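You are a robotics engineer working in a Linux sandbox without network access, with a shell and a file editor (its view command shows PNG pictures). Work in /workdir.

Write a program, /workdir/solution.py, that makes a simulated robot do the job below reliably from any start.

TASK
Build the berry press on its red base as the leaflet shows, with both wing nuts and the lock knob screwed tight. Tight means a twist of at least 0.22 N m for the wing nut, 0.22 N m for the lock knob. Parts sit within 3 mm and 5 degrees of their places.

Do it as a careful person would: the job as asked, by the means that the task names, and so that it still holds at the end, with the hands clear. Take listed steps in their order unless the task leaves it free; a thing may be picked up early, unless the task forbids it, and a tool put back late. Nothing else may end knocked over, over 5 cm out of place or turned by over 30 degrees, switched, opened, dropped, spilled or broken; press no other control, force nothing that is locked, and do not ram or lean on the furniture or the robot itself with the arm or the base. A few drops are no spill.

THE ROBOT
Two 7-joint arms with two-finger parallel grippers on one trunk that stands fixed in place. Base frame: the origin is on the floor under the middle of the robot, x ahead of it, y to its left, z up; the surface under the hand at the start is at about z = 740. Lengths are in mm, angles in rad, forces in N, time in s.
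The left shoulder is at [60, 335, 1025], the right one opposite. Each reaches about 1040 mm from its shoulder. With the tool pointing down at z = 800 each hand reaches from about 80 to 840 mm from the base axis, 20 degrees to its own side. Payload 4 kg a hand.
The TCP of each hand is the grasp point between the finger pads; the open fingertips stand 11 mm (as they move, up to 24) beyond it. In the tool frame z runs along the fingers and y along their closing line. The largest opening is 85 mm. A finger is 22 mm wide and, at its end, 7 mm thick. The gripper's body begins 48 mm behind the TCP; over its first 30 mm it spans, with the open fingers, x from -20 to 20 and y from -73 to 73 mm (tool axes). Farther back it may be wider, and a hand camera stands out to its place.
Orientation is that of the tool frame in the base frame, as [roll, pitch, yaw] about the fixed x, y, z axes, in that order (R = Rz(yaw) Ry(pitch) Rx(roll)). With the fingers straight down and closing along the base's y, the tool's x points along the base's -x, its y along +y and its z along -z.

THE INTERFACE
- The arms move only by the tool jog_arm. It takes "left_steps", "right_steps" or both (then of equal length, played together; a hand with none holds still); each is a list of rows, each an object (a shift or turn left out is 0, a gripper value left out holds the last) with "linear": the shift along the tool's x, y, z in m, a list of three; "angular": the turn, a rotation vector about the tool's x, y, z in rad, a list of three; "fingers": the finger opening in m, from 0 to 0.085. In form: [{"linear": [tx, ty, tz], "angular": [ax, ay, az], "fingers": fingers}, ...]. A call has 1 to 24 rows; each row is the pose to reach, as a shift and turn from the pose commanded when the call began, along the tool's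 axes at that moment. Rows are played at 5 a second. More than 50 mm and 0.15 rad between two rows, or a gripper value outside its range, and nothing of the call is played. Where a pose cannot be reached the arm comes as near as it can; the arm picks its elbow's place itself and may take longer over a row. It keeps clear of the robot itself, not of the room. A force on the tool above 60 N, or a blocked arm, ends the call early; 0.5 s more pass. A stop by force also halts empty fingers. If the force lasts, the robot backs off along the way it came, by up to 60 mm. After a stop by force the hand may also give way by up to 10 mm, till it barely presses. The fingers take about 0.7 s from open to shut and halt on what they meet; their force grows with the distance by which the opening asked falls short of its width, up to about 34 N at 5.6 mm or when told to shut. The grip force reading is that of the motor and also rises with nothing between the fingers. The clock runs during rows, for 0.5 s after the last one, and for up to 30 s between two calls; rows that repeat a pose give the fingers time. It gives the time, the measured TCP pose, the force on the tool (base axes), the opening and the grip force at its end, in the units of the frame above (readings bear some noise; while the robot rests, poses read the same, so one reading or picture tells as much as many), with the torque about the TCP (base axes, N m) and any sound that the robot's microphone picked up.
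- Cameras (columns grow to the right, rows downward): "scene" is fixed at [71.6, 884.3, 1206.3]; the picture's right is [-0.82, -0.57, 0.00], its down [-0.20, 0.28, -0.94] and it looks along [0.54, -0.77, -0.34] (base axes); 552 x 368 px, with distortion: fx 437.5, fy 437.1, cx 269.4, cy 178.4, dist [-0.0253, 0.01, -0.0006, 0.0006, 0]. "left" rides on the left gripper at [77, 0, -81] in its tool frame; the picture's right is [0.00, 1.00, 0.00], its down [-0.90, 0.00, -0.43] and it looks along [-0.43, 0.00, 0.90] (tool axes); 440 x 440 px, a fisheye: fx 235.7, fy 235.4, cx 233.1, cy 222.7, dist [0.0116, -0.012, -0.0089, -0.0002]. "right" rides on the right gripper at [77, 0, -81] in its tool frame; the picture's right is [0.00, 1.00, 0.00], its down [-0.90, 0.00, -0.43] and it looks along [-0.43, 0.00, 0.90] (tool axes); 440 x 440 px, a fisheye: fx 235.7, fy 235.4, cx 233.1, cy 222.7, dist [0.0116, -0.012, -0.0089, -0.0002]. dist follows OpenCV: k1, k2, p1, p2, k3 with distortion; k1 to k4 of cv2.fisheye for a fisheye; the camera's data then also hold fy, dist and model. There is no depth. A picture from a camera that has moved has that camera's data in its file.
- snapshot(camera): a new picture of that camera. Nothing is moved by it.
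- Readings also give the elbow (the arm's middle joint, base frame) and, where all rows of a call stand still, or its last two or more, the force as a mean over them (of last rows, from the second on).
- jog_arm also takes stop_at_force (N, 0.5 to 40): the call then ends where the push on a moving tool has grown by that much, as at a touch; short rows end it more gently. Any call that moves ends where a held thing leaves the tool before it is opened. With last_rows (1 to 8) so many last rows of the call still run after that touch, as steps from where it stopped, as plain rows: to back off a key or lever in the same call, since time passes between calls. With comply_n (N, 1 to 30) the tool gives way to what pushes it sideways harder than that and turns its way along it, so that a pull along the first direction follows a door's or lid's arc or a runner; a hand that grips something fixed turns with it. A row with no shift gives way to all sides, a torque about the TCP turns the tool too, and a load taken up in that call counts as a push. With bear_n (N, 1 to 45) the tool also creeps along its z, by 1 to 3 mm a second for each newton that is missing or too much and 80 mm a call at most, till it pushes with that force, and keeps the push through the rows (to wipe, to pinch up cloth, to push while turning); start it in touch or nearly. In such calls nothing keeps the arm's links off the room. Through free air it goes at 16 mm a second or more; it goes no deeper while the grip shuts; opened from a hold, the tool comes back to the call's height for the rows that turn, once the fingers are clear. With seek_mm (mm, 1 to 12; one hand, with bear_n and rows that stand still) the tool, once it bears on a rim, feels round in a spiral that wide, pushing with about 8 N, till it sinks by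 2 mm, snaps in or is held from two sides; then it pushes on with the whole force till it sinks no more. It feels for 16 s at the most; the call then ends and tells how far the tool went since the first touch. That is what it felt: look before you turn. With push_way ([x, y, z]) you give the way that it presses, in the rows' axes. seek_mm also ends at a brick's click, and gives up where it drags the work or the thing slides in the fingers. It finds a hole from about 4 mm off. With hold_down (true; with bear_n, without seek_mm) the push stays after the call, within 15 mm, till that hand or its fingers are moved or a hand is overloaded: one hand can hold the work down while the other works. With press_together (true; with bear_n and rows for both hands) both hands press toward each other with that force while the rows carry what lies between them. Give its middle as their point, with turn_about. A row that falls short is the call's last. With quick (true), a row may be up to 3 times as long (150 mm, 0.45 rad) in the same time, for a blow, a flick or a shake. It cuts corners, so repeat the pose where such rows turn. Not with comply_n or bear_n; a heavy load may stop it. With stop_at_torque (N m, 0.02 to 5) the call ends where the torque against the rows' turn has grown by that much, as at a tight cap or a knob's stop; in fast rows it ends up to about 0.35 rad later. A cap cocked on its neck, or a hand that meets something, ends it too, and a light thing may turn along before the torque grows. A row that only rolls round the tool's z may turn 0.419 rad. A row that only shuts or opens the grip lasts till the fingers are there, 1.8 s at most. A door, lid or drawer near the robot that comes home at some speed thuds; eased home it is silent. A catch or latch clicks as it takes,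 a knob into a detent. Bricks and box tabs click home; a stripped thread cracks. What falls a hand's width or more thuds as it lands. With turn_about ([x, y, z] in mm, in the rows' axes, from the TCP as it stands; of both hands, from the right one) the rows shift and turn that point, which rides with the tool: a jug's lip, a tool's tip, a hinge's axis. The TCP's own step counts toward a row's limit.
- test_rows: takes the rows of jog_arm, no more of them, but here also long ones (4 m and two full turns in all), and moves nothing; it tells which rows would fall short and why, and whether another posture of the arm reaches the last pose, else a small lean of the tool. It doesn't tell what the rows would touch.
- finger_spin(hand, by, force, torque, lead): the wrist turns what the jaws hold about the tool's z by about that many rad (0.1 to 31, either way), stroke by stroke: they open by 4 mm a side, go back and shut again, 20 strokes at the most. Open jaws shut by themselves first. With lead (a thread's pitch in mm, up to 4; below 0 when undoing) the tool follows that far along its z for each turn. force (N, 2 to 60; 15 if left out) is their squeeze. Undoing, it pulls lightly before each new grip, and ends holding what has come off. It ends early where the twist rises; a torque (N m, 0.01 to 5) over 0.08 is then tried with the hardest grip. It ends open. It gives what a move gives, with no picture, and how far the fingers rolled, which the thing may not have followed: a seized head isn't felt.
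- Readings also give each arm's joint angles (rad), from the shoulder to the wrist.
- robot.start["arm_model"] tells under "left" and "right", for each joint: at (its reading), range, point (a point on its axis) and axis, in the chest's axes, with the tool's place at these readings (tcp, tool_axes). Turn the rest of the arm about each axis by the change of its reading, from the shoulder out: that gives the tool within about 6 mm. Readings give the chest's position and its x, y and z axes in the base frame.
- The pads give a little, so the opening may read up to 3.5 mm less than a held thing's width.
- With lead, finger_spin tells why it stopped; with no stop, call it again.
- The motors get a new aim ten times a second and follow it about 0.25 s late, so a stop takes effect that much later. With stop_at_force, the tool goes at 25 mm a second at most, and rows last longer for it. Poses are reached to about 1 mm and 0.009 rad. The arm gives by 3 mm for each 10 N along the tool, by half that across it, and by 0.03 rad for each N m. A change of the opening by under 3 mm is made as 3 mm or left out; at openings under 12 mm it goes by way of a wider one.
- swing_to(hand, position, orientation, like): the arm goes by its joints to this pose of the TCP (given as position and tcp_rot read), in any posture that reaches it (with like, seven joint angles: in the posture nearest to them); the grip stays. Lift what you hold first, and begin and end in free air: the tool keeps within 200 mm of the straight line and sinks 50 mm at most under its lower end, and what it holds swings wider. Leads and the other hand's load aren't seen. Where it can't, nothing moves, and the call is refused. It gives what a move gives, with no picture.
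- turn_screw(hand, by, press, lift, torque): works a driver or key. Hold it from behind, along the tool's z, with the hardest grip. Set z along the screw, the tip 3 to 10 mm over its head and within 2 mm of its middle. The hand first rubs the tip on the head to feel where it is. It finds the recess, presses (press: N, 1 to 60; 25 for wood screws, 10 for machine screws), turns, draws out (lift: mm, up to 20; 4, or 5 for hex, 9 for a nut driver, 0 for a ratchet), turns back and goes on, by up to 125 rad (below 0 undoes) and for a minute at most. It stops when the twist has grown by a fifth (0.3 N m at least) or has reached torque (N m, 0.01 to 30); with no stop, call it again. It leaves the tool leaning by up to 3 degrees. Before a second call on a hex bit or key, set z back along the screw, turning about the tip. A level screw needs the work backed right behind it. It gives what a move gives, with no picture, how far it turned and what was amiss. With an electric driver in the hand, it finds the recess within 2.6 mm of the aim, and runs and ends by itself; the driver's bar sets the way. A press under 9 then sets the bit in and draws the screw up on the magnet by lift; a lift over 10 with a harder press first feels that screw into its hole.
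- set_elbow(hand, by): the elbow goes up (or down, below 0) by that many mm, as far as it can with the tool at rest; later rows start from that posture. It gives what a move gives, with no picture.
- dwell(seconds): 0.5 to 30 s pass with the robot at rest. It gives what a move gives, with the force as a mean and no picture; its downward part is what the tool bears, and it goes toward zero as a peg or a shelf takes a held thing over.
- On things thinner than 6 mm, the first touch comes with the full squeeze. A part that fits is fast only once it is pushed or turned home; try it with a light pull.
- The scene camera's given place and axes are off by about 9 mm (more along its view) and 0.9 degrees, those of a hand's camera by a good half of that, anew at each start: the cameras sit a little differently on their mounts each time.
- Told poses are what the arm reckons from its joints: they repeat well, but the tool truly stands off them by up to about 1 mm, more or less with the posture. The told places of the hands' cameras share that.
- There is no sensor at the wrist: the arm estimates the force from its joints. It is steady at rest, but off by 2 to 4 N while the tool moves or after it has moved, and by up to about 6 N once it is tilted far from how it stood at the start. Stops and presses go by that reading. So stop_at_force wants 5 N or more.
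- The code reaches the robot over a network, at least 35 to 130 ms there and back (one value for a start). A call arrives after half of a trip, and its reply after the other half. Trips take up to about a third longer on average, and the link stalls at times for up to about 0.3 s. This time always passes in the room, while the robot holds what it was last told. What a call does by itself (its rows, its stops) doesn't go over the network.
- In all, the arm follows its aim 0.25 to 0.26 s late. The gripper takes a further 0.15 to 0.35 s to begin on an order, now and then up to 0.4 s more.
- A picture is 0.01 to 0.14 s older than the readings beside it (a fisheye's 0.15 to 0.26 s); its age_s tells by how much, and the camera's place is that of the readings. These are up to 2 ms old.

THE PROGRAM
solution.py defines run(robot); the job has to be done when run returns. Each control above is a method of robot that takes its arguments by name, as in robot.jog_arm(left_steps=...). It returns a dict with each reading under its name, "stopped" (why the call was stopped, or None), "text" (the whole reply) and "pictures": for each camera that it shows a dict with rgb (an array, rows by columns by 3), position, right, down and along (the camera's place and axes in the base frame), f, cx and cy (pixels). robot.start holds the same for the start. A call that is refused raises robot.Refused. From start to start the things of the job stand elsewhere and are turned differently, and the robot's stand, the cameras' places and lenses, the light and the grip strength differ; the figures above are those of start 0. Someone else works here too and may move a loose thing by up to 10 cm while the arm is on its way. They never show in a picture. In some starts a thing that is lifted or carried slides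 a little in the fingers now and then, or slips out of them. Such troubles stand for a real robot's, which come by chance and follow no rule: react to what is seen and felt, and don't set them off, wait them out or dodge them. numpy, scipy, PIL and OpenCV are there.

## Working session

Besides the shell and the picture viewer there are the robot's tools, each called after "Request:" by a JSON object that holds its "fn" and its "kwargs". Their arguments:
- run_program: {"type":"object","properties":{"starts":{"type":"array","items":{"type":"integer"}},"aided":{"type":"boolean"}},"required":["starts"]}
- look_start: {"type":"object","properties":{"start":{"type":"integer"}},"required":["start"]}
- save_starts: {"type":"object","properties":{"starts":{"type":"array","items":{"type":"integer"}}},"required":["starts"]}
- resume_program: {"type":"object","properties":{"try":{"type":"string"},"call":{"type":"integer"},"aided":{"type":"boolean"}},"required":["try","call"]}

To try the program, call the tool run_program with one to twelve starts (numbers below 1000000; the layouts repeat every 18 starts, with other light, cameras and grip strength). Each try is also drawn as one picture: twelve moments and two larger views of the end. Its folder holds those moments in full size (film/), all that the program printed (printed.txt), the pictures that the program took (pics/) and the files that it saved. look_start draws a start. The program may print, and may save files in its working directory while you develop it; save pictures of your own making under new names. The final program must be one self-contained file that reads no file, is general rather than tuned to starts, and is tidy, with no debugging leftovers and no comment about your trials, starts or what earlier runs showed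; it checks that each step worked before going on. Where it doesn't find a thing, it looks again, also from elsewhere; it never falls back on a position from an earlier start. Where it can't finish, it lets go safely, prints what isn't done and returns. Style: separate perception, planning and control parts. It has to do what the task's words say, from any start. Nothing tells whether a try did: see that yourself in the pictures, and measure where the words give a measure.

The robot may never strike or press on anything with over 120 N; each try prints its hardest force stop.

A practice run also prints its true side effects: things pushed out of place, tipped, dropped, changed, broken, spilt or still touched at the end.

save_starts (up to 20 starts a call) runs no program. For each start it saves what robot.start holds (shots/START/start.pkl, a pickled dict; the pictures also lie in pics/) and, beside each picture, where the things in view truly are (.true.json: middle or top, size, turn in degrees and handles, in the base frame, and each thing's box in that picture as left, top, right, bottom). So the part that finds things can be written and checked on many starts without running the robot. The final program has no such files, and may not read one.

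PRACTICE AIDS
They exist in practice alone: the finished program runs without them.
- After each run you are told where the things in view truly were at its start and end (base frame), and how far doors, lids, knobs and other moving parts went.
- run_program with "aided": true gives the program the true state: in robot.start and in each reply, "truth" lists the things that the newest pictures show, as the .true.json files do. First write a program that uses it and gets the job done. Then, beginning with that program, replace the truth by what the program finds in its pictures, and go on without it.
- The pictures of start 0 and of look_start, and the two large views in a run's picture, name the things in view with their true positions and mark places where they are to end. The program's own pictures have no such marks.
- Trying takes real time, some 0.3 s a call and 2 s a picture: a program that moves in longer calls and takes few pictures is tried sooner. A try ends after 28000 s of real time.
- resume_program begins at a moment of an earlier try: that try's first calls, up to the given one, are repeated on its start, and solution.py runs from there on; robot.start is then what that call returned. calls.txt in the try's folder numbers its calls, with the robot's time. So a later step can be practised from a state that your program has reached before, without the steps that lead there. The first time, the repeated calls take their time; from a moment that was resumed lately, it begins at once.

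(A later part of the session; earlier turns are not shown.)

```bash
cd /workdir; sed -n 195,634p src/c_perception.py
```

```text
        if near.any():
            back = inverse(self.pose)
            hidden[near] = self.kind.shape.hides(carry(back, points[near]), carry(back, eye))
        return hidden

    def gap(self, points, radii=0.0, cap=1.0):
        """Free room between balls and the thing, at most `cap`."""
        gaps = np.full(len(points), float(cap))
        radii = np.broadcast_to(radii, len(points))
        away = points - self.middle
        near = np.nonzero(np.einsum('ij,ij->i', away, away) < (self.kind.radius + radii + cap) ** 2)[0]
        if len(near):
            gaps[near] = self.kind.shape.gap(carry(inverse(self.pose), points[near]), radii[near], cap)
        return gaps

    def lines_in(self, view, others):
        """The thing's lines that the view shows, in the thing's frame."""
        eye = carry(inverse(self.pose), view.eye)
        points, tangents = self.kind.shape.outline(eye)
        keep = (norm(np.cross(tangents, unit(points - eye))) > 0.25) & ~self.kind.shape.hides(points, eye)
        whole = keep.sum()
        keep[keep] = view.sees(carry(self.pose, points[keep]), others)
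        return points[keep], tangents[keep], keep.sum() / max(whole, 1)

    def fit(self, views, spread, others=(), widths=(2.5, 1.5, 1, 0.7), axes=np.eye(3)):
        """Lay the model on the edges in the views. `spread`: how far the pose may be off,
        in mm along and rad about the axes."""
        first, middle = self.pose, self.middle
        both = np.kron(np.eye(2), axes)
        prior = both @ np.diag(1 / np.square(spread)) @ both.T
        for turn, width in enumerate(widths):
            if turn in (0, len(widths) - 2):
                shown = [(view, *self.lines_in(view, others)[:2]) for view in views]
            rows = []
            for view, points, tangents in shown:
                if len(points) > 2:
                    points = carry(self.pose, points)
                    normal, *edges = view.edges_near(points, tangents @ self.pose[:3, :3].T, np.ceil(3 * width))
                    slopes = view.slopes(points, normal)
                    rows.append((np.hstack([slopes, np.cross(points - self.middle, slopes)]), *edges))
            if not rows:
                break
            pull = np.r_[middle - self.middle, turn_between(self.pose, first)]
            step, certainty = settle_on_edges(*(np.vstack(part) for part in zip(*rows)), width, prior, pull)
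            self.pose = shifted(turned(self.pose, step[3:], self.middle), step[:3])
            self.doubt = np.sqrt(np.diag(np.linalg.inv(certainty)))
        return self.judge(views, others)

    def judge(self, views, others=()):
        """Measure how much of the model lies on edges, and how well the colour suits."""
        support, colour, self.shown, tinted = [], [], 0.0, self.kind.tinted(self.pose)
        for view in views:
            points, tangents, share = self.lines_in(view, others)
            if len(points) < 3:
                continue
            self.shown += share / len(views)
            _, offsets, weights = view.edges_near(carry(self.pose, points), tangents @ self.pose[:3, :3].T, 2)
            support.append((weights * np.exp(-0.5 * (offsets / 0.8) ** 2)).max(1))
            spots = tinted[view.sees(tinted, others)]
            if len(spots):
                colour.append(tint_of(self.kind.tint, view.colours(view.project(spots))))
        self.support = np.concatenate(support).mean() if support else 0.0
        self.colour = np.concatenate(colour).mean() if colour else float(len(tinted) == 0)
        return self


class Flat:
    """A view cast on the table top, in cells of a window: colours, edge directions, their weight,
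    and the height up to which known things cover each cell."""

    def __init__(self, view, window, cell, low, high, table, known):
        self.eye, self.low, self.cell = carry(inverse(window), view.eye) / cell, low, cell
        x, y = np.meshgrid(np.arange(low[0], high[0]), np.arange(low[1], high[1]))
        points = carry(window, np.dstack([x, y, 0 * x]) * cell)
        blurred = cv2.GaussianBlur(view.channels, (0, 0), max(0.4 * view.focal[0] / self.eye[2], 0.4))
        self.colours = view.sample(blurred, view.project(points))
        coarse = points[::4, ::4]
        seen = view.sees(coarse.reshape(-1, 3)).reshape(coarse.shape[:2])
        seen = ndimage.binary_erosion(seen).repeat(4, 0).repeat(4, 1)[:len(x), :len(x.T)]
        self.weight = (seen * (self.eye[2] * cell / norm(points - view.eye)) ** 3).astype(np.float32)
        dx, dy = (cv2.Sobel(self.colours, cv2.CV_32F, *d, scale=1 / 8) for d in ((1, 0), (0, 1)))
        xx, yy, xy = (dx * dx).sum(2), (dy * dy).sum(2), (dx * dy).sum(2)
        on_table = (abs(carry(inverse(table.pose), points)[..., :2]) < TABLE_HALF).all(2)
        strength = (0.4 + 0.6 * on_table.astype(np.float32)) / (xx + yy + 0.15 * (self.colours[..., 0] + 15))
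        self.cover = np.zeros(x.shape, np.float32)
        solids = []
        for thing in [table, *known]:
            T = inverse(window) @ thing.pose
            spots, tangents, _ = thing.lines_in(view, ())
            cv2.polylines(strength, self.cast(carry(T, spots[:, None] + tangents[:, None] * [[-5], [5]])), False, 0, 2)
            solids += [carry(T, solid) for solid in thing.kind.shape.solids]
        for solid in sorted(solids, key=lambda solid: solid[:, 2].max()):
            cv2.fillConvexPoly(self.cover, cv2.convexHull(self.cast(solid)), solid[:, 2].max())
        self.edges = np.dstack([(xx - yy) * strength, 2 * xy * strength])

    def cast(self, points):
        points = points / self.cell
        scale = self.eye[2] / np.maximum(self.eye[2] - points[..., 2:], 0.2 * self.eye[2])
        return np.round(self.eye[:2] + (points[..., :2] - self.eye[:2]) * scale - self.low).astype(np.int32)

    def tint(self, name):
        """How well each cell suits a tint; oak is told by being deeper in colour than the wood around it."""
        suits = tint_of(name, self.colours)
        if name == 'oak':
            depth = (self.colours[..., 1] + self.colours[..., 2]) / (self.colours[..., 0] + 12)
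            around = cv2.blur(np.dstack([depth * suits, suits]) * self.weight[..., None], (int(90 / self.cell),) * 2)
            suits = suits * ramp(depth - around[..., 0] / (around[..., 1] + 1e-6), -0.01, 0.06)
        return suits[..., None]

    def lifted(self, image, height, size):
        """The weighted image, and its weight, as it lies on a level plane at this height."""
        weight = (self.weight * (self.cover < height + 4))[..., None]
        scale = self.eye[2] / max(self.eye[2] - height / self.cell, 1)
        origin = self.eye[:2] - (size // 2 + self.eye[:2]) * scale - self.low
        return cv2.warpAffine(np.dstack([image * weight, weight]), np.c_[np.eye(2) * scale, origin], tuple(size),
                              flags=cv2.INTER_LINEAR | cv2.WARP_INVERSE_MAP)


class Evidence:
    """Edges and colours from several views, laid together on level planes over a window."""

    def __init__(self, views, window, half, cell, table, known=(), border=130):
        self.window, self.cell = window, cell
        self.reach, self.border = np.round(np.array(half) / cell).astype(int), int(border / cell)
        self.flats, self.layers = [], {}
        edge = self.reach + self.border
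        for view in views:
            eye = carry(inverse(window), view.eye) / cell
            low = np.maximum(np.minimum(-edge, -1.5 * edge - 0.5 * eye[:2]), eye[:2] - 2 * eye[2])
            high = np.minimum(np.maximum(edge, 1.5 * edge - 0.5 * eye[:2]), eye[:2] + 2 * eye[2])
            if (high - low).min() > 10:
                self.flats.append(Flat(view, window, cell, low, high, table, known))

    def gather(self, images, height):
        """The mean of the views' images at a height over the table, and how well that is seen."""
        size = 2 * (self.reach + self.border) + 1
        total = sum(flat.lifted(image, height, size) for flat, image in zip(self.flats, images))
        return cv2.split(total / (total[..., -1:] + 0.1))

    def edges(self, height):
        height = 3 * round(height / 3)
        if height not in self.layers:
            self.layers[height] = self.gather([flat.edges for flat in self.flats], height)
        return self.layers[height]

    def add(self, total, layer, offset, share):
        x, y = round(offset[0] / self.cell) + self.border, round(offset[1] / self.cell) + self.border
        cv2.scaleAdd(layer[y:y + total.shape[0], x:x + total.shape[1]], share, total, total)

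    def search(self, kind, rests, count):
        """The best guesses for a thing of this kind that lies in one of the given ways."""
        if not self.flats:
            return []
        tints = kind.tint and [flat.tint(kind.tint) - 0.4 for flat in self.flats]
        tint_at = functools.lru_cache(None)(lambda height: self.gather(tints, height)[0])
        guesses = []
        for rest in rests:
            points, angles = top_lines(kind, rest)
            tinted = kind.tinted(rest)
            best = np.full(tuple(2 * self.reach[::-1] + 1), -1, np.float32)
            best_yaw = np.zeros_like(best)
            for yaw in yaws_of(kind, rest, 1.6 * self.cell):
                spin, score = pose(turn=Z * yaw), np.zeros_like(best)
                for k, (point, angle) in enumerate(zip(carry(spin, points).tolist(), angles + 2 * yaw)):
                    cos, sin, shown = self.edges(point[2])
                    self.add(score, cos, point, np.cos(angle) / len(points))
                    self.add(score, sin, point, np.sin(angle) / len(points))
                    if k % 3 == 0:
                        self.add(score, shown, point, -0.6 / len(points))
                for point in carry(spin, tinted).tolist():
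                    self.add(score, tint_at(6 * round(point[2] / 6 + 0.4)), point, 0.6 / len(tinted))
                best_yaw[score > best] = yaw
                np.maximum(best, score, best)
            rows, columns = np.nonzero(best == cv2.dilate(best, np.ones((int(16 / self.cell) | 1,) * 2)))
            for rank, k in enumerate(np.argsort(-best[rows, columns])[:count]):
                at = (np.array([columns[k], rows[k]]) - self.reach) * self.cell
                T = self.window @ pose([*at, 0], Z * best_yaw[rows[k], columns[k]]) @ rest
                guesses.append((best[rows[k], columns[k]] + 0.2 * (rank == 0 and any(rest is r for r in kind.rests)), T))
        return [T for _, T in sorted(guesses, key=lambda guess: -guess[0])]


def top_lines(kind, rest, most=56):
    """Level lines of a lying thing that show from above: points and doubled angles of their normals."""
    shape = kind.shape.moved(rest)
    points, tangents = shape.outline(np.array([1.0, 2.0, 3000.0]))
    shown = np.mean([~shape.hides(points, eye) for eye in circle(150, 400, 6, 0.3)], axis=0)
    keep = np.nonzero((shown > 0.7) & (abs(tangents[:, 2]) < 0.8))[0]
    keep = np.random.RandomState(0).permutation(keep)[:most]
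    return points[keep], 2 * np.arctan2(tangents[keep, 1], tangents[keep, 0]) + np.pi


def yaws_of(kind, rest, step):
    """The turns on the table that look different, `step` mm apart at the thing's far end."""
    if kind.round and abs(rest[2, 2]) > 0.99:
        return [0.0]
    twice = any(np.allclose(HALF_TURN @ rest, rest @ twin, atol=0.1) for twin in kind.twins)
    span = np.pi if twice else 2 * np.pi
    far = min(norm(carry(rest, kind.corners)[:, :2]).max(), 90)
    return np.linspace(0, span, int(span * far / step) + 1, endpoint=False)


LEVEL = np.array([5, 5, 0.3, 0.005, 0.005, 0.1])
FLAT = np.array([5, 5, 0.002, 1e-5, 1e-5, 0.1])
LOOSE = np.array([5, 5, 6, 0.2, 0.2, 0.1])
CLOSE_WIDTHS = (4, 2.5, 1.5, 1, 0.7)


def nearest_views(views, point, most=5):
    """The nearest views that have the point in their frame."""
    views = [view for view in views if view.in_frame(view.project(point))]
    return sorted(views, key=lambda view: norm(view.eye - point))[:most]


def clashes(thing, others):
    """Whether the thing would stand inside the table or one of the others."""
    skin = carry(thing.pose, thing.kind.skin)
    if skin[:, 2].min() < TABLE_Z - 5:
        return True
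    for other in others:
        if norm(other.middle - thing.middle) < other.kind.radius + thing.kind.radius:
            deep = -7 if other.kind in (REST, LEAFLET) and thing.score > 0.52 else -3
            inner = (other.gap(np.vstack([skin, carry(thing.pose, thing.kind.core)])) < deep).sum()
            inner += (thing.gap(carry(other.pose, np.vstack([other.kind.skin, other.kind.core]))) < deep).sum()
            if inner > 3 or norm(other.middle - thing.middle) < 10 and other.kind is thing.kind:
                return True
    return False


def best_fit(kind, T, views, others, widths=(2.5, 1.5, 1, 0.7)):
    """Fit a guess, level as it is unless it clearly fits better when let loose."""
    thing = Thing(kind, T)
    views = nearest_views(views, thing.middle)
    thing.fit(views, LEVEL, others, widths)
    if kind.leans and len(views) > 1 and thing.score > 0.2:
        loose = Thing(kind, T).fit(views, LOOSE, others, widths[:1] + widths)
        if loose.score > thing.score + 0.02:
            thing = loose
    if kind is BASE and thing.score > 0.3:
        turns = [Thing(kind, thing.pose @ pose(turn=Z * k * np.pi / 4)).judge(views, others) for k in range(8)]
        thing = max(turns, key=lambda t: t.score).fit(views, LEVEL, others, widths[1:])
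    thing.views = views
    return thing


def reconsider(thing, others):
    """Try a doubtful fit in the poses that it is easily mistaken for."""
    first = thing
    for mistake in thing.kind.mistakes if 0.2 < thing.score < 0.56 and len(thing.views) > 1 else ():
        other = Thing(thing.kind, first.pose @ mistake).fit(first.views, LOOSE, others, CLOSE_WIDTHS)
        if other.score > thing.score + 0.02 and not clashes(other, others):
            other.views, thing = first.views, other
    return thing


def shake(thing, others, rounds):
    """Try to better a doubtful fit from disturbed poses."""
    random = np.random.RandomState(1)
    for _ in range(rounds):
        T = shifted(turned(thing.pose, random.randn(3) * 0.12, thing.middle), random.randn(3) * 4)
        other = Thing(thing.kind, T).fit(thing.views, LOOSE, others)
        if other.score > thing.score + 0.005 and not clashes(other, others):
            other.views, thing = thing.views, other
    return thing


def plausible(kind, T, table, others):
    """Whether a guess has its weight over the table and is not for the most part inside another thing."""
    core = carry(T, kind.core)
    on_table = (abs(carry(inverse(table.pose), core.mean(0))[:2]) < TABLE_HALF).all()
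    return on_table and not any((other.gap(core) < 0).mean() > 0.3 for other in others)


def least_score(kind):
    """The score from which a fit is believed; wood grain and wooden holders are easily taken for staves."""
    return 0.42 if kind is STAVE else 0.3


def find_things(views, window, half, cell, wanted, table, known):
    """Search a window of the table for so many things of each kind as `wanted` says."""
    found = []
    for least, leaning in ((0.56, False), (0.52, True), (0, True)):
        missing = {kind: count - sum(t.kind is kind for t in found) for kind, count in wanted.items()}
        if not any(missing.values()):
            break
        evidence = Evidence(views, window, half, cell, table, known + found)
        fits = []
        for kind, count in missing.items():
            if count:
                guesses = evidence.search(kind, kind.rests + leaning * kind.leans, count + 3)
                guesses = [T for T in guesses if plausible(kind, T, table, known + found)]
                tried = [best_fit(kind, T, views, known + found) for T in guesses[:count + 1 + len(kind.rests) + 9 * leaning]]
                tried.sort(key=lambda t: -t.score)
                fits += [reconsider(t, known + found) if leaning and k < count + 2 else t for k, t in enumerate(tried)]
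        for thing in sorted(fits, key=lambda t: -t.score):
            if missing[thing.kind] and thing.shown > 0.1 and plausible(thing.kind, thing.pose, table, known + found):
                if leaning and thing.kind.leans and 0.35 < thing.score < 0.62 and len(thing.views) > 1:
                    thing = shake(thing, known + found, 6)
                if thing.score > max(least, least_score(thing.kind)) and not clashes(thing, known + found):
                    found.append(thing)
                    missing[thing.kind] -= 1
    return found


def find_leaflet(views, table):
    evidence = Evidence(views, table.pose, TABLE_HALF - [100, 250], 5.0, table, border=270)
    fits = [Thing(LEAFLET, T).fit(views, LEVEL * [4, 4, 9, 4, 4, 1], widths=(6, 4, 3, 2, 1))
            for T in evidence.search(LEAFLET, LEAFLET.rests, 5)]
    return max(fits, key=lambda thing: thing.score)


def guess_table(pictures):
    """The table's rough pose, from where the pictures show light wood and the red strips at its ends."""
    cell = 8.0
    x, y = np.meshgrid(np.arange(-500, 1500, cell), np.arange(-1500, 1500, cell))
    plane = np.dstack([x, y, 0 * x + TABLE_Z])
    votes = 0
    for picture in pictures:
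        view = View(picture, told_pose(picture))
        hue, depth, light = cv2.split(cv2.cvtColor(cv2.GaussianBlur(view.rgb, (0, 0), 0.8), cv2.COLOR_RGB2HSV))
        warm = (hue > 11) & (hue < 28) & (depth > 43) & (light > 40)
        masks = np.dstack([warm & (light > 0.72 * np.percentile(light[warm], 92)),
                           ((hue < 7) | (hue > 167)) & (depth > 63), light > 0]) & (light > 45)[..., None]
        if view.fisheye:
            masks[290:] = False
        ahead = (plane - view.eye) @ view.camera[:3, 2:3] > 0
        votes = votes + view.sample(masks.astype(np.float32), view.project(plane)) * ahead
    wood, red, seen = cv2.split(votes)
    wood, red = (2 * wood - seen + red) / np.maximum(seen, 1), red / np.maximum(seen, 1)
    around = np.dstack(np.meshgrid(*[np.arange(-800, 801, cell)] * 2))

    def best_place(yaw):
        deep, wide = abs(around @ heading(yaw)[:2]), abs(around @ heading(yaw + np.pi / 2)[:2])
        top = (deep < 350) & (wide < 600)
        strips = top & (wide > 555)
        expected = 1.0 * (top & ~strips) - 0.7 * ((deep < 290) & (wide < 495)) - ((deep < 410) & (wide < 660) & ~top)
        score = sum(cv2.filter2D(image, -1, kernel.astype(np.float32), borderType=cv2.BORDER_CONSTANT)
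                    for image, kernel in ((wood, expected), (red, 4 * strips)))
        return score.max(), yaw, plane.reshape(-1, 3)[score.argmax()].tolist()

    yaw = max(map(best_place, np.radians(np.arange(-88, 90, 4))))[1]
    _, yaw, at = max(map(best_place, yaw + np.radians(np.arange(-3, 3.1, 0.5))))
    return Thing(TABLE, pose(at, Z * yaw))


def level_poses(thing):
    """The poses in which a thing can rest on the bare table where it is, and how far off each is (mm)."""
    kind = thing.kind
    for rest, twin in itertools.product(kind.rests, kind.twins):
        up = thing.pose[:3, :3] @ (rest @ twin)[2, :3]
        T = turned(thing.pose, unit(np.cross(up, Z)) * np.arccos(np.clip(up[2], -1, 1)), thing.middle)
        T = shifted(T, Z * (TABLE_Z - carry(T, kind.corners)[:, 2].min()))
        if abs(T[2, :3] @ (rest @ twin)[2, :3]) > 0.99:
            yield T, norm(carry(T, kind.corners) - carry(thing.pose, kind.corners)).max()


def laid_level(thing):
    return min(level_poses(thing), key=lambda pair: pair[1])


def settle(thing, others):
    """Lay a thing level, unless it shows clearly that it leans on something."""
    T, off = laid_level(thing)
    if off < 2.5 or not thing.kind.leans:
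        thing.pose = T if thing.kind is not LEAFLET else thing.pose
    elif off < 12 and thing.views:
        level = Thing(thing.kind, T).fit(thing.views, FLAT, others)
        propped = any(other.gap(carry(thing.pose, thing.kind.skin), 0, 3).min() < 3 for other in others)
        if level.score > thing.judge(thing.views, others).score - (0.01 if propped else 0.08) and not clashes(level, others):
            thing.pose = laid_level(level)[0]


def refit(thing, views, others):
    """A fresh fit of a thing in closer views; it keeps its tilt and height if it lies level, unless it has clearly rolled."""
    fresh = Thing(thing.kind, thing.pose).fit(views, FLAT, others, CLOSE_WIDTHS)
    rolled = [Thing(NUT, T).fit(views, FLAT, others, CLOSE_WIDTHS) for T, off in level_poses(thing) if thing.kind is NUT and 3 < off < 20]
    fresh = max([fit for fit in rolled if fit.support > fresh.support + 0.03] or [fresh], key=lambda fit: fit.support)
    fresh.views = views + thing.views[:3]
    if laid_level(thing)[1] > 0.5:
        both = Thing(thing.kind, thing.pose).fit(fresh.views, LOOSE, others, CLOSE_WIDTHS).judge(views, others)
        if both.score > fresh.score - 0.03:
            both.views, fresh = fresh.views, both
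    return fresh


def fit_standing(kind, T, views, others):
    """Fit a part of the press that was last known at T, but may have been nudged along the table."""
    best = Thing(kind, T).fit(views, [2, 2, 0.6, 0.002, 0.002, 0.01], others, CLOSE_WIDTHS[1:])
    if best.support < 0.5 and best.shown > 0.12:
        fits = [Thing(kind, shifted(T, by)).fit(views, LEVEL, others, CLOSE_WIDTHS) for by in (*circle(6, 0, 4), *circle(14, 0, 8))]
        best = max([fit for fit in fits if fit.support > max(best.support + 0.12, 0.5)] or [best], key=lambda fit: fit.support)
    return best


def most_likely(kind, T, views, others, steady, loose, guesses, axes=np.eye(3), pinch=None):
    """Fit a thing that ought to be at T, give or take `steady`. Another pose has to fit clearly better,
    the more so the farther it takes the thing from where it is pinched."""
    best = Thing(kind, T).fit(views, steady, others, CLOSE_WIDTHS[2:], axes)
    needed = best.support + 0.08
    for guess in [T, *guesses]:
        if best.support < 0.72:
            other = Thing(kind, guess).fit(views, loose, others, CLOSE_WIDTHS, axes)
            slid = 0 if pinch is None else norm(carry(other.pose @ inverse(T), pinch) - pinch)
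            merit = other.support - 0.012 * max(slid - 5, 0)
            if merit > needed and other.shown > 0.3:
                best, needed = other, merit + 0.02
    best.views = views
    return best


def fit_in_hand(kind, T, tool, pinch, view, others, doubt):
    """Fit a held thing that was last known at T; it may have slid, or swung about the pinched spot.
    The knob's tilt does not show from above, and its weight has no lever."""
    steady = doubt * np.array([1, 0.6, 1, 0.008, 0.008, 0.008])
    loose = np.array([3, 0.6, 3, 0.03, 0.1, 0.03]) * np.repeat([1, {KNOB: 0.05, NUT: 3}.get(kind, 1)], 3)
    swings = (0,) if kind is KNOB else (0, 0.15, -0.15, 0.35, -0.35, 0.6, -0.6)
    guesses = [shifted(turned(T, swing * tool[:3, 1], pinch), -Z * slide) for swing in swings for slide in (0, 6)]
    return most_likely(kind, T, [view], others, steady, loose, guesses[1:], tool[:3, :3], pinch)


def fit_on_seat(kind, T, views, others):
    """Fit a part that ought to sit at T, but may have stuck higher up or aslant."""
    middle, spin = carry(T, kind.middle), 0.25 if kind is NUT else 0.02
    guesses = [shifted(T, Z * up) for up in (4, 8, 13, 19)]
    guesses += [shifted(turned(T, 0.12 * axis, middle), Z * 0.1 * kind.radius) for axis in (T[:3, 0], -T[:3, 0], T[:3, 1], -T[:3, 1])]
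    guesses += [T @ pose(turn=Z * k * np.pi / 8) for k in range(1, 8) if kind is NUT]
    return most_likely(kind, T, views, others, [1, 1, 0.8, 0.008, 0.008, spin], [3, 3, 4, 0.08, 0.08, spin + 0.1], guesses)


def fit_on_thread(kind, T, sink, views, others):
    """Fit a nut or knob that was put on at T, however far it has been screwed down since."""
    guesses = [shifted(T, -Z * sink * share) @ pose(turn=Z * k * np.pi / 8) for k in range(1 if kind.round else 8) for share in (0, 0.5, 1)]
    fits = [Thing(kind, guess).fit(views, [1, 1, 2, 0.008, 0.008, 0.2], others, CLOSE_WIDTHS[1:]) for guess in guesses]
    return max(fits, key=lambda fit: fit.score)


def misfit(kind, T, wanted):
    """How far a part at T is from its seat, as a share of what counts as seated. The seat holds it
    sideways once it is down, so its height tells most."""
    turn = turn_between(wanted, T) * [1, 1, not (kind.round or kind is NUT)]
    return max(norm((carry(T, kind.middle) - carry(wanted, kind.middle)) / [5.5, 5.5, 2.8]), norm(turn) / 0.07)
```

```bash
cd /workdir; cat src/f_job.py
```

```text
# ======================================================================================
# Control: taking parts up, putting them in, and screwing them tight
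# ======================================================================================

NUT_TWIST, KNOB_TWIST = 0.35, 0.24
LEAST_TURNS, MOST_TURNS = 4.5, 10


class Stuck(Exception):
    """The job cannot go on."""


class Fitter:
    """The hands' skills. Each checks its outcome and raises Mishap where that is not as it should be."""

    def __init__(self, robot):
        self.crew = Crew(robot)
        self.room, self.arms = self.crew.room, self.crew.arms
        self.lookout = Lookout(self.crew)
        self.fitted = self.lookout.fixed
        self.tight, self.turns, self.lost_at = [], collections.Counter(), None

    def the(self, kind):
        return next((thing for thing in self.room.things if thing.kind is kind), None)

    def free_seats(self, kind):
        """The free seats for a kind of part, and a cost that has the far ones filled first."""
        seats = seats_of(kind, self.the(SEATS[kind].on))
        taken = [thing.pose[:3, 3] for thing in self.fitted if thing.kind is kind]
        seats = np.array([seat for seat in seats if all(norm(seat[:2, 3] - at[:2]) > 20 for at in taken)])
        return seats, (norm(seats[:, :2, 3]).max() - norm(seats[:, :2, 3])) / 200

    def lose(self, thing):
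        self.room.things = self.room.without(thing)
        self.lost_at = thing.middle

    def confirm(self, arm, thing):
        """Fit a thing anew from where the hand is; tells how it has to be moved to match."""
        fresh = refit(thing, [arm.look()], self.room.without(thing))
        if fresh.score < 0.28:
            self.lose(thing)
            self.lookout.doubted.append(thing)
            raise Mishap(f'the {thing.kind.name} is not where it was')
        change = fresh.pose @ inverse(thing.pose)
        thing.pose, thing.views = fresh.pose, fresh.views
        return change

    def approach(self, way, closed):
        """Bring the fingers round or behind a thing, as it is seen from close by."""
        arm, thing = way.arm, way.thing
        end = way.moves[-1] @ way.tool
        self.crew.travel(arm, backed(way.tool, STAND_OFF), way.posture, [way.tool, end, shifted(end, LIFT * Z)], way.opening)
        self.room.failures.append(way.tool)
        change = self.confirm(arm, thing)
        self.room.failures.pop()
        tool = shifted(way.tool, carry(change, thing.middle) - thing.middle) if thing.kind.round or not closed else change @ way.tool
        if self.room.hand_gap(np.array([tool, tool]), [way.width, way.opening], [thing]).min() < -0.5:
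            raise Mishap(f'the {thing.kind.name} needs another grasp')
        arm.go(backed(tool, 45))
        arm.go(backed(tool, 6), stop_at_force=12) and arm.go(tool, 3, stop_at_force=12)
        self.lose(thing)
        if norm((arm.pose - tool)[:3, 3]) > 3:
            self.room.failures.append(way.tool)
            raise Mishap(f'something is in the way at the {thing.kind.name}')
        return tool

    def shove(self, way):
        """Push a thing along the table, and find it again."""
        arm, slide = way.arm, way.moves[-1][:3, 3]
        self.approach(way, False)
        self.room.shoved_from.append(way.thing.middle)
        arm.go(shifted(arm.pose, slide), 10, stop_at_force=14)
        arm.go(shifted(arm.pose, 6 * Z - 6 * unit(slide)), 8)
        self.room.failures.append(way.tool)
        self.lost_at = carry(way.end, way.thing.kind.middle)
        self.recover()

    def fetch(self, pick):
        """Take a thing up and see how it lies in the hand."""
        arm, thing = pick.arm, pick.thing
        level = laid_level(thing)[1] < 0.5
        tool, sink = self.approach(pick, True), Z * 0
        if thing.kind is NUT and abs(thing.pose[2, 0]) > 0.2:  # one of its wings lies on the table
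            sink = Z * (TABLE_Z - 0.7 - carry(tool, lattice([-11, 11], [0], [fingertip(pick.width)]))[:, 2].min())
            arm.go(shifted(tool, sink))
        arm.grip(0)
        if abs(arm.width - pick.width) > 3.5:
            self.room.failures.append(pick.tool)
            arm.grip(pick.opening)
            raise Mishap(f'the grasp of the {thing.kind.name} failed')
        arm.load = Load(thing.kind, inverse(shifted(pick.tool, sink)) @ pick.body, pick.width, pick.opening)
        free = pick.moves[-1] @ arm.pose
        path = stepped([arm.pose, *pick.moves @ arm.pose, shifted(free, 12 * Z)], 5, TURN / 2)
        if not (arm.play(path, stop_at_force=25) and arm.go(shifted(free, LIFT * Z), 25)):
            arm.rest(1)
            if arm.holds:
                self.room.failures.append(pick.tool)
                arm.grip(pick.opening)
                arm.load = None
            raise Mishap(f'the {thing.kind.name} did not come up')
        self.check_load(arm, arm.look(), 1.2 if level else 2.5)
        self.lost_at = None

    def check_load(self, arm, view, doubt=0.4):
        """Measure how the held thing lies in the hand."""
        load = arm.load
        if not arm.holds:
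            raise Mishap(f'the {load.kind.name} has slipped out')
        pinch = carry(arm.pose, Z * (fingertip(load.width) - 7))
        thing = fit_in_hand(load.kind, arm.carried.pose, arm.pose, pinch, view, self.room.things, doubt)
        if thing.support > 0.3:
            load.held = inverse(arm.pose) @ thing.pose

    def release(self, arm):
        """Let go, and draw the hand back; gives the thing as it was left."""
        thing, opening = arm.carried, arm.load.opening
        arm.load = None
        arm.grip(opening)
        self.room.things.append(thing)
        arm.go(backed(arm.pose, 24), 8, stop_at_force=15)
        arm.go(backed(arm.pose, STAND_OFF - 24))
        return thing

    def set_down(self, arm):
        """Put the held thing on a free spot of the table."""
        load = arm.load
        for drop in (0, 5, 15):
            places, costs, rise = self.room.spots(load.kind, self.the(BASE).middle, drop)
            ways = self.room.ways(load.kind, places, costs, load.grasp, rise, [arm])
            if ways:
                break
        else:
            raise Mishap(f'there is no place for the {load.kind.name}')
        way = ways[0]
        self.crew.travel(arm, shifted(way.tool, 25 * Z), way.posture, [way.tool, backed(way.tool, STAND_OFF)])
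        self.check_load(arm, arm.look())
        tool = way.body @ inverse(load.held)
        arm.go(shifted(tool, 8 * Z), 15, stop_at_force=9) and arm.go(shifted(tool, -0.3 * Z), 1.5, stop_at_force=6)
        thing = self.release(arm)
        thing.pose = laid_level(Thing(thing.kind, way.body))[0]
        self.confirm(arm, thing)
        return thing

    def measure_press(self, arm, view, kind):
        """Fit anew the part of the press that this kind of part goes on; gives its pose as this arm now has it."""
        carrier = self.the(SEATS[kind].on)
        others = self.room.without(carrier, kind is NUT and self.the(CROSSBAR)) + ([arm.carried] if arm.load else [])
        fresh = fit_standing(FRAME if kind is NUT else carrier.kind, carrier.pose, [view], others)
        if fresh.support < 0.35 and not self.fitted:
            self.set_down(arm)
            self.lose(carrier)
            raise Mishap('the base is not where it was')
        if fresh.support < 0.3:
            return carrier.pose
        level = aimed(np.r_[fresh.pose[:2, 3], carrier.pose[2, 3]], Z, fresh.pose[:3, 0])
        change = level @ inverse(carrier.pose)
        for thing in [self.the(BASE), *self.fitted]:
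            thing.pose = change @ thing.pose
        return fresh.pose

    def deliver(self, arm):
        """Bring the held part to a seat and put it in; tells whether there was a way to."""
        load, kind = arm.load, arm.load.kind
        seat, carrier = SEATS[kind], self.the(SEATS[kind].on)
        places, costs, rise = seat.places(*self.free_seats(kind))
        ways = self.room.ways(kind, places, costs, load.grasp, rise, [arm])
        if not ways or ways.cost[0] > 1.5 * HOPELESS:
            return False
        way = ways[0]
        release = way.body[2, 3] - carrier.pose[2, 3] - seat.height
        home = inverse(carrier.pose) @ shifted(way.body, -Z * release)
        hover = shifted(way.tool, Z * (seat.clear - release))
        self.crew.travel(arm, hover, way.posture, [way.tool, backed(way.tool, STAND_OFF)])
        if seat.clear > seat.entry + HOVER:
            self.check_load(arm, arm.look())
            arm.go(shifted(carrier.pose @ home, Z * (seat.entry + HOVER)) @ inverse(load.held), stop_at_force=9)
        if not any(self.insert(arm, home, release, radius) for radius in (4, 6, 8)):
            self.room.failures.append(way.tool)
            raise Mishap(f'the {kind.name} does not go in')
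        thing = self.release(arm)
        thing.pose = carrier.pose @ home
        self.check_seated(arm, thing)
        self.fitted.append(thing)
        return True

    def insert(self, arm, home, release, radius):
        """One try at lowering the load into its seat, feeling round so far; it is lifted out again if that fails.
        Tells whether the hand is done with it: it is down, or it has slipped out and may have dropped in."""
        load, seat = arm.load, SEATS[arm.load.kind]
        view = arm.look()
        if not arm.holds:
            return True
        self.check_load(arm, view)
        goal = self.measure_press(arm, view, load.kind) @ home

        def tool_at(height):
            return shifted(goal, Z * height) @ inverse(load.held)

        def height():
            return (arm.carried.pose - goal)[2, 3]

        arm.go(tool_at(seat.entry + 7), 8)
        if arm.go(tool_at(max(seat.entry - 6, release)), 2, stop_at_force=10) and height() > release + 1:
            arm.go(tool_at(release), 4, stop_at_force=10)
        if height() > release + 1.5 and arm.holds:
            arm.seek(radius)
        view = arm.look()
        if not arm.holds:
            return True
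        self.check_load(arm, view)
        foot = carry(arm.carried.pose, load.kind.corners)
        foot = foot[foot[:, 2] < foot[:, 2].min() + 3.5].mean(0)
        if height() < release + 2 and (load.kind is not STAVE or norm((foot - goal[:3, 3])[:2]) < 6):
            return True
        arm.go(shifted(arm.pose, Z * (seat.entry + HOVER - height())), 10)
        return False

    def check_seated(self, arm, thing):
        """See that a part sits where it should, from more sides if the first look leaves a doubt."""
        views, others = [arm.look()], self.room.without(thing)
        for more in (2, 0):
            fresh = fit_on_seat(thing.kind, thing.pose, views, others)
            if fresh.support > 0.42 and misfit(thing.kind, fresh.pose, thing.pose) < 1:
                return fresh
            views += self.lookout.around(thing.middle, 230, more, [thing])
        if fresh.support > 0.42:
            thing.pose, thing.views = fresh.pose, views
        else:
            self.lose(thing)
        raise Mishap(f'the {thing.kind.name} is not seated')

    def find_on_thread(self, arm, thing, top, doubt):
        """See how far a nut or knob is down from where it was put on. In doubt, it is lost if it does not show there."""
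        views, others = [arm.look()], self.room.without(thing)
        for more in (2 * doubt, 0):
            fresh = fit_on_thread(thing.kind, top, TWISTS[thing.kind].sink, views, others)
            if fresh.score > 0.45 and norm((fresh.pose - top)[:2, 3]) < 6:
                thing.pose = aimed(np.r_[top[:2, 3], fresh.pose[2, 3]], Z, fresh.pose[:3, 0])
                return (top - thing.pose)[2, 3]
            views += self.lookout.around(thing.middle, 200, more, [thing])
        if doubt:
            self.fitted.remove(thing)
            self.lose(thing)
            raise Mishap(f'the {thing.kind.name} is not on its stud')
        return 0

    def screw(self, thing):
        """Screw a nut or knob down its stud till it is tight, and see that it is down."""
        kind, twist, seat = thing.kind, TWISTS[thing.kind], SEATS[thing.kind]
        carrier = self.the(seat.on)
        top = inverse(carrier.pose) @ min(seats_of(kind, carrier), key=lambda T: norm((T - thing.pose)[:3, 3]))
        centre = top[:3, 3] + Z * (twist.centre - twist.sink)
        way = self.room.best_twist(thing, carry(carrier.pose, centre), twist)
        if way is None:
            self.room.failures.clear()
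            raise Mishap(f'the {kind.name} is out of reach')
        arm, place = way.arm, inverse(carrier.pose) @ way.tool
        onward = twist.rehearsal(way.tool, carry(carrier.pose, centre))[:-1]
        self.crew.travel(arm, backed(way.tool, 45), way.posture, onward, twist.opening)
        view = arm.look()
        there = self.measure_press(arm, view, kind)
        if twist.fork:
            wings = fit_on_thread(kind, there @ top, twist.sink, [view], self.room.without(thing)).pose[:3, 0]
            strokes = self.fork_strokes(arm, there @ place, wings, twist)
        else:
            strokes = self.grip_strokes(arm, there @ place, carry(there, centre), twist)
        tight = False
        for turns, tight in strokes:
            self.turns[thing] += turns
            if tight:
                break
        arm.go(backed(arm.pose, 45 + (arm.pose - there @ place)[:3, 3] @ arm.pose[:3, 2]), 15)
        doubt = not tight or self.turns[thing] < LEAST_TURNS
        down = self.find_on_thread(arm, thing, carrier.pose @ top, doubt)
        if not tight or doubt and down < twist.sink / 2:
            self.room.failures.append(way.tool)
            raise Mishap(f'the {kind.name} is not screwed home')
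        self.tight.append(thing)

    def fork_strokes(self, arm, tool, wings, twist):
        """Run a wing nut down with the open fingers as a fork; yields each stroke's turns, and whether the nut is tight."""
        window, play = twist.window, 0.72

        def angle():
            return turn_between(tool, arm.pose) @ tool[:3, 2]

        wings = np.arctan2(wings @ tool[:3, 1], wings @ tool[:3, 0])
        for _ in range(2 * MOST_TURNS):
            start = (wings + window + 0.05) % np.pi - window - 0.05
            down = tool @ pose(turn=Z * start)
            arm.roll(start - angle())
            arm.go(backed(down, 36), fingers=twist.opening)
            if not arm.go(down, 10, stop_at_force=12):
                return
            for _ in range(4):
                if angle() > window - 0.04 or arm.roll(window - angle(), 0.17, stop_at_torque=0.36):
                    break
                arm.go(tool @ pose(turn=Z * (angle() - 0.45)), fingers=twist.opening)
                if self.wrench(arm, twist.opening):
                    yield (angle() - start) / (2 * np.pi), True
                arm.go(tool @ pose(turn=Z * angle()), fingers=twist.opening)
            wings = angle() - play
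            arm.go(tool @ pose(turn=Z * (angle() - 0.3)))
            arm.go(backed(arm.pose, 36))
            yield max(wings - start, 0) / (2 * np.pi), False

    @staticmethod
    def wrench(arm, opening):
        """Pinch a wing nut's hub and turn against its wings in small steps; tells whether it is tight.
        Its twist is the torque that goes when the fingers open."""
        arm.grip(0)
        moment, width = arm.moment[2], arm.width
        for _ in range(12):
            arm.jog([pose(turn=Z * 0.07)] * 2)
            if arm.moment[2] - moment > 1.7 * NUT_TWIST or arm.width > width + 2.5:
                break
        loaded = arm.moment[2]
        arm.grip(opening + 9)
        return loaded - arm.moment[2] > NUT_TWIST

    @staticmethod
    def grip_strokes(arm, tool, centre, twist):
        """Turn the knob down till the pads slip on it; yields each stroke's turns, and whether the knob is tight.
        Its twist is the torque that goes when the fingers open."""
        stroke = [twist.turned(tool, centre, angle) for angle in np.linspace(-twist.window, twist.window, 16)]
        felt, at = [], arm.go(tool, 10, stop_at_force=12) and arm.play(stroke[7::-1])
        for _ in np.arange(0, MOST_TURNS, twist.window / np.pi) if at else ():
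            arm.grip(0)
            gripped = abs(arm.width - grasps_of(KNOB).widths[0]) < 3.5 and arm.jog(inverse(stroke[0]) @ stroke[1:], stop_at_torque=1.2)
            loaded = arm.moment[2]
            arm.grip(twist.opening)
            felt = felt[-2:] + [loaded - arm.moment[2]]
            yield gripped * twist.window / np.pi, len(felt) == 3 and min(felt) > 0.6 * KNOB_TWIST and np.mean(felt) > KNOB_TWIST
            if not (gripped and arm.jog(inverse(stroke[-1]) @ stroke[-2::-1])):
                return
            if norm((arm.pose - stroke[0])[:3, 3]) > 1.5:
                arm.go(stroke[0])

    def recover(self):
        """Bring the hands into free air after a mishap, and look for what was lost."""
        for arm in self.arms:
            if arm.load:
                arm.rest(1)
            if arm.load and not arm.holds:
                self.lost_at, arm.load = arm.carried.middle, None
            if not arm.parked and not arm.load and self.lost_at is not None and arm.pose[2, 3] < TABLE_Z + 150:
                arm.go(backed(arm.pose, 20), 8, stop_at_force=20) and arm.go(backed(arm.pose, 45))
        if self.lost_at is not None and not any(arm.load for arm in self.arms):
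            spot, self.lost_at = self.lost_at, None
            self.lookout.search_near(spot)


# ======================================================================================
# The job
# ======================================================================================

MOVES_PER_PART, SEARCH_ROUNDS = 24, 3


class Job(Fitter):
    """Builds the press part by part, in the leaflet's order."""

    def __init__(self, robot):
        super().__init__(robot)
        self.handy = []

    def wanting(self, kind):
        """How many parts of a kind are not yet in place, or not yet tight."""
        return STOCK[kind] - sum(thing.kind is kind for thing in (self.tight if kind in TWISTS else self.fitted))

    def loose(self, *kinds):
        """The loose parts of some kinds, the most urgent first."""
        return sorted((thing for thing in self.room.without(*self.fitted) if thing.kind in kinds), key=self.urgency, reverse=True)

    def urgency(self, thing):
        """Parts near the base and parts on top of others are best taken first."""
        top = carry(thing.pose, thing.kind.corners)[:, 2].max() - TABLE_Z
        return 4 * ramp(norm((thing.middle - self.the(BASE).pose[:3, 3])[:2]), 230, 140) + ramp(top, 14, 60)

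    def choose(self, kind):
        """The best pick of a part of this kind: straight to a seat if that can be done, else to a free spot."""
        seats, costs = self.free_seats(kind)
        targets = [SEATS[kind].places(seats, costs), self.room.spots(kind, self.the(BASE).middle)]
        best = None
        for thing in self.loose(kind):
            bonus = self.urgency(thing)
            for direct, places in zip((True, False), targets):
                if best is None or best.cost + bonus > (3 if direct else 4.5):
                    pick = self.room.best_pick(thing, *places)
                    if pick:
                        pick.direct = direct
                        pick.cost += -bonus if direct else 1.5 + 4 * (max((thing.pose @ twin)[2, 2] for twin in kind.twins) > 0.95) - min(places[1]) - bonus
                        best = pick if best is None or pick.cost < best.cost else best
        return best

    def clear_ground(self):
        """Move a part that the growing press would hem in; tells whether there was one to move."""
        hemmed = []
        for thing in self.loose(*PARTS):
            if thing not in self.handy:
                (hemmed if self.room.hemmed_in(thing, self.the(BASE)) else self.handy).append(thing)
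        for thing in hemmed:
            pick = self.room.best_pick(thing, *self.room.spots(thing.kind, self.the(BASE).middle))
            if pick:
                self.fetch(pick)
                self.handy.append(self.set_down(pick.arm))
                return True
        return self.dislodge(hemmed)

    def dislodge(self, things):
        """Pull one of the things out from under others, or else push one to a better place; tells whether that could be done."""
        pull = next(filter(None, map(self.room.best_pull, things)), None)
        shove = None if pull else next(filter(None, map(self.room.best_shove, things)), None)
        if pull:
            self.fetch(pull)
            self.handy.append(self.set_down(pull.arm))
        elif shove:
            self.shove(shove)
        return bool(pull or shove)

    def search(self, kind):
        for _ in range(SEARCH_ROUNDS):
            wanted = self.lookout.missing[kind]
            self.lookout.search_everywhere(kind)
            if self.lookout.missing.get(kind, 0) < wanted or self.loose(kind):
                return
        raise Stuck(f'a {kind.name} is nowhere to be seen')

    def take(self, kind):
        """Take up a part of this kind; where none can be taken, dislodge one, or look for them anew."""
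        pick = self.choose(kind)
        if pick and pick.cost < 2 * HOPELESS:
            self.fetch(pick)
            if not pick.direct:
                self.set_down(pick.arm)
        elif not self.dislodge(self.loose(kind)):
            self.room.failures.clear()
            if kind in self.lookout.missing:
                self.search(kind)
            for thing in self.loose(kind)[:1]:
                self.lookout.search_near(thing.middle)

    def advance(self, kind, clearing):
        """Make one move toward having a part of this kind in place."""
        arm = next((arm for arm in self.arms if arm.load), None)
        slack = [thing for thing in self.fitted if thing.kind in TWISTS and thing not in self.tight]
        if self.the(BASE) is None:
            self.search(BASE)
        elif arm:
            if arm.load.kind is not kind or not self.deliver(arm):
                self.set_down(arm)
        elif slack:
            self.screw(slack[0])
        elif not (clearing and self.clear_ground()):
            self.take(kind)

    def fit(self, kind):
        """Put one more part of a kind in its place."""
        wanting = self.wanting(kind)
        for move in range(MOVES_PER_PART):
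            try:
                self.advance(kind, clearing=len(self.fitted) < 2 and move < 8)
            except Mishap:
                self.recover()
            if self.wanting(kind) < wanting:
                return
        raise Stuck(f'a {kind.name} could not be fitted')

    def build(self):
        self.lookout.first_survey()
        for kind in PARTS:
            while self.wanting(kind):
                self.fit(kind)

    def withdraw(self):
        """Put down what is still held, and bring the hands clear."""
        for arm in self.arms:
            for _ in range(4):
                try:
                    if arm.load:
                        self.set_down(arm)
                    self.crew.park(arm)
                except Mishap:
                    self.recover()


def run(robot):
    cv2.setNumThreads(1)
    job = Job(robot)
    try:
        job.build()
    except Stuck as reason:
        print(f'Stopped: {reason}. Not done:', ', '.join(f'{job.wanting(kind)} x {kind.name}' for kind in PARTS if job.wanting(kind)))
    job.withdraw()
```

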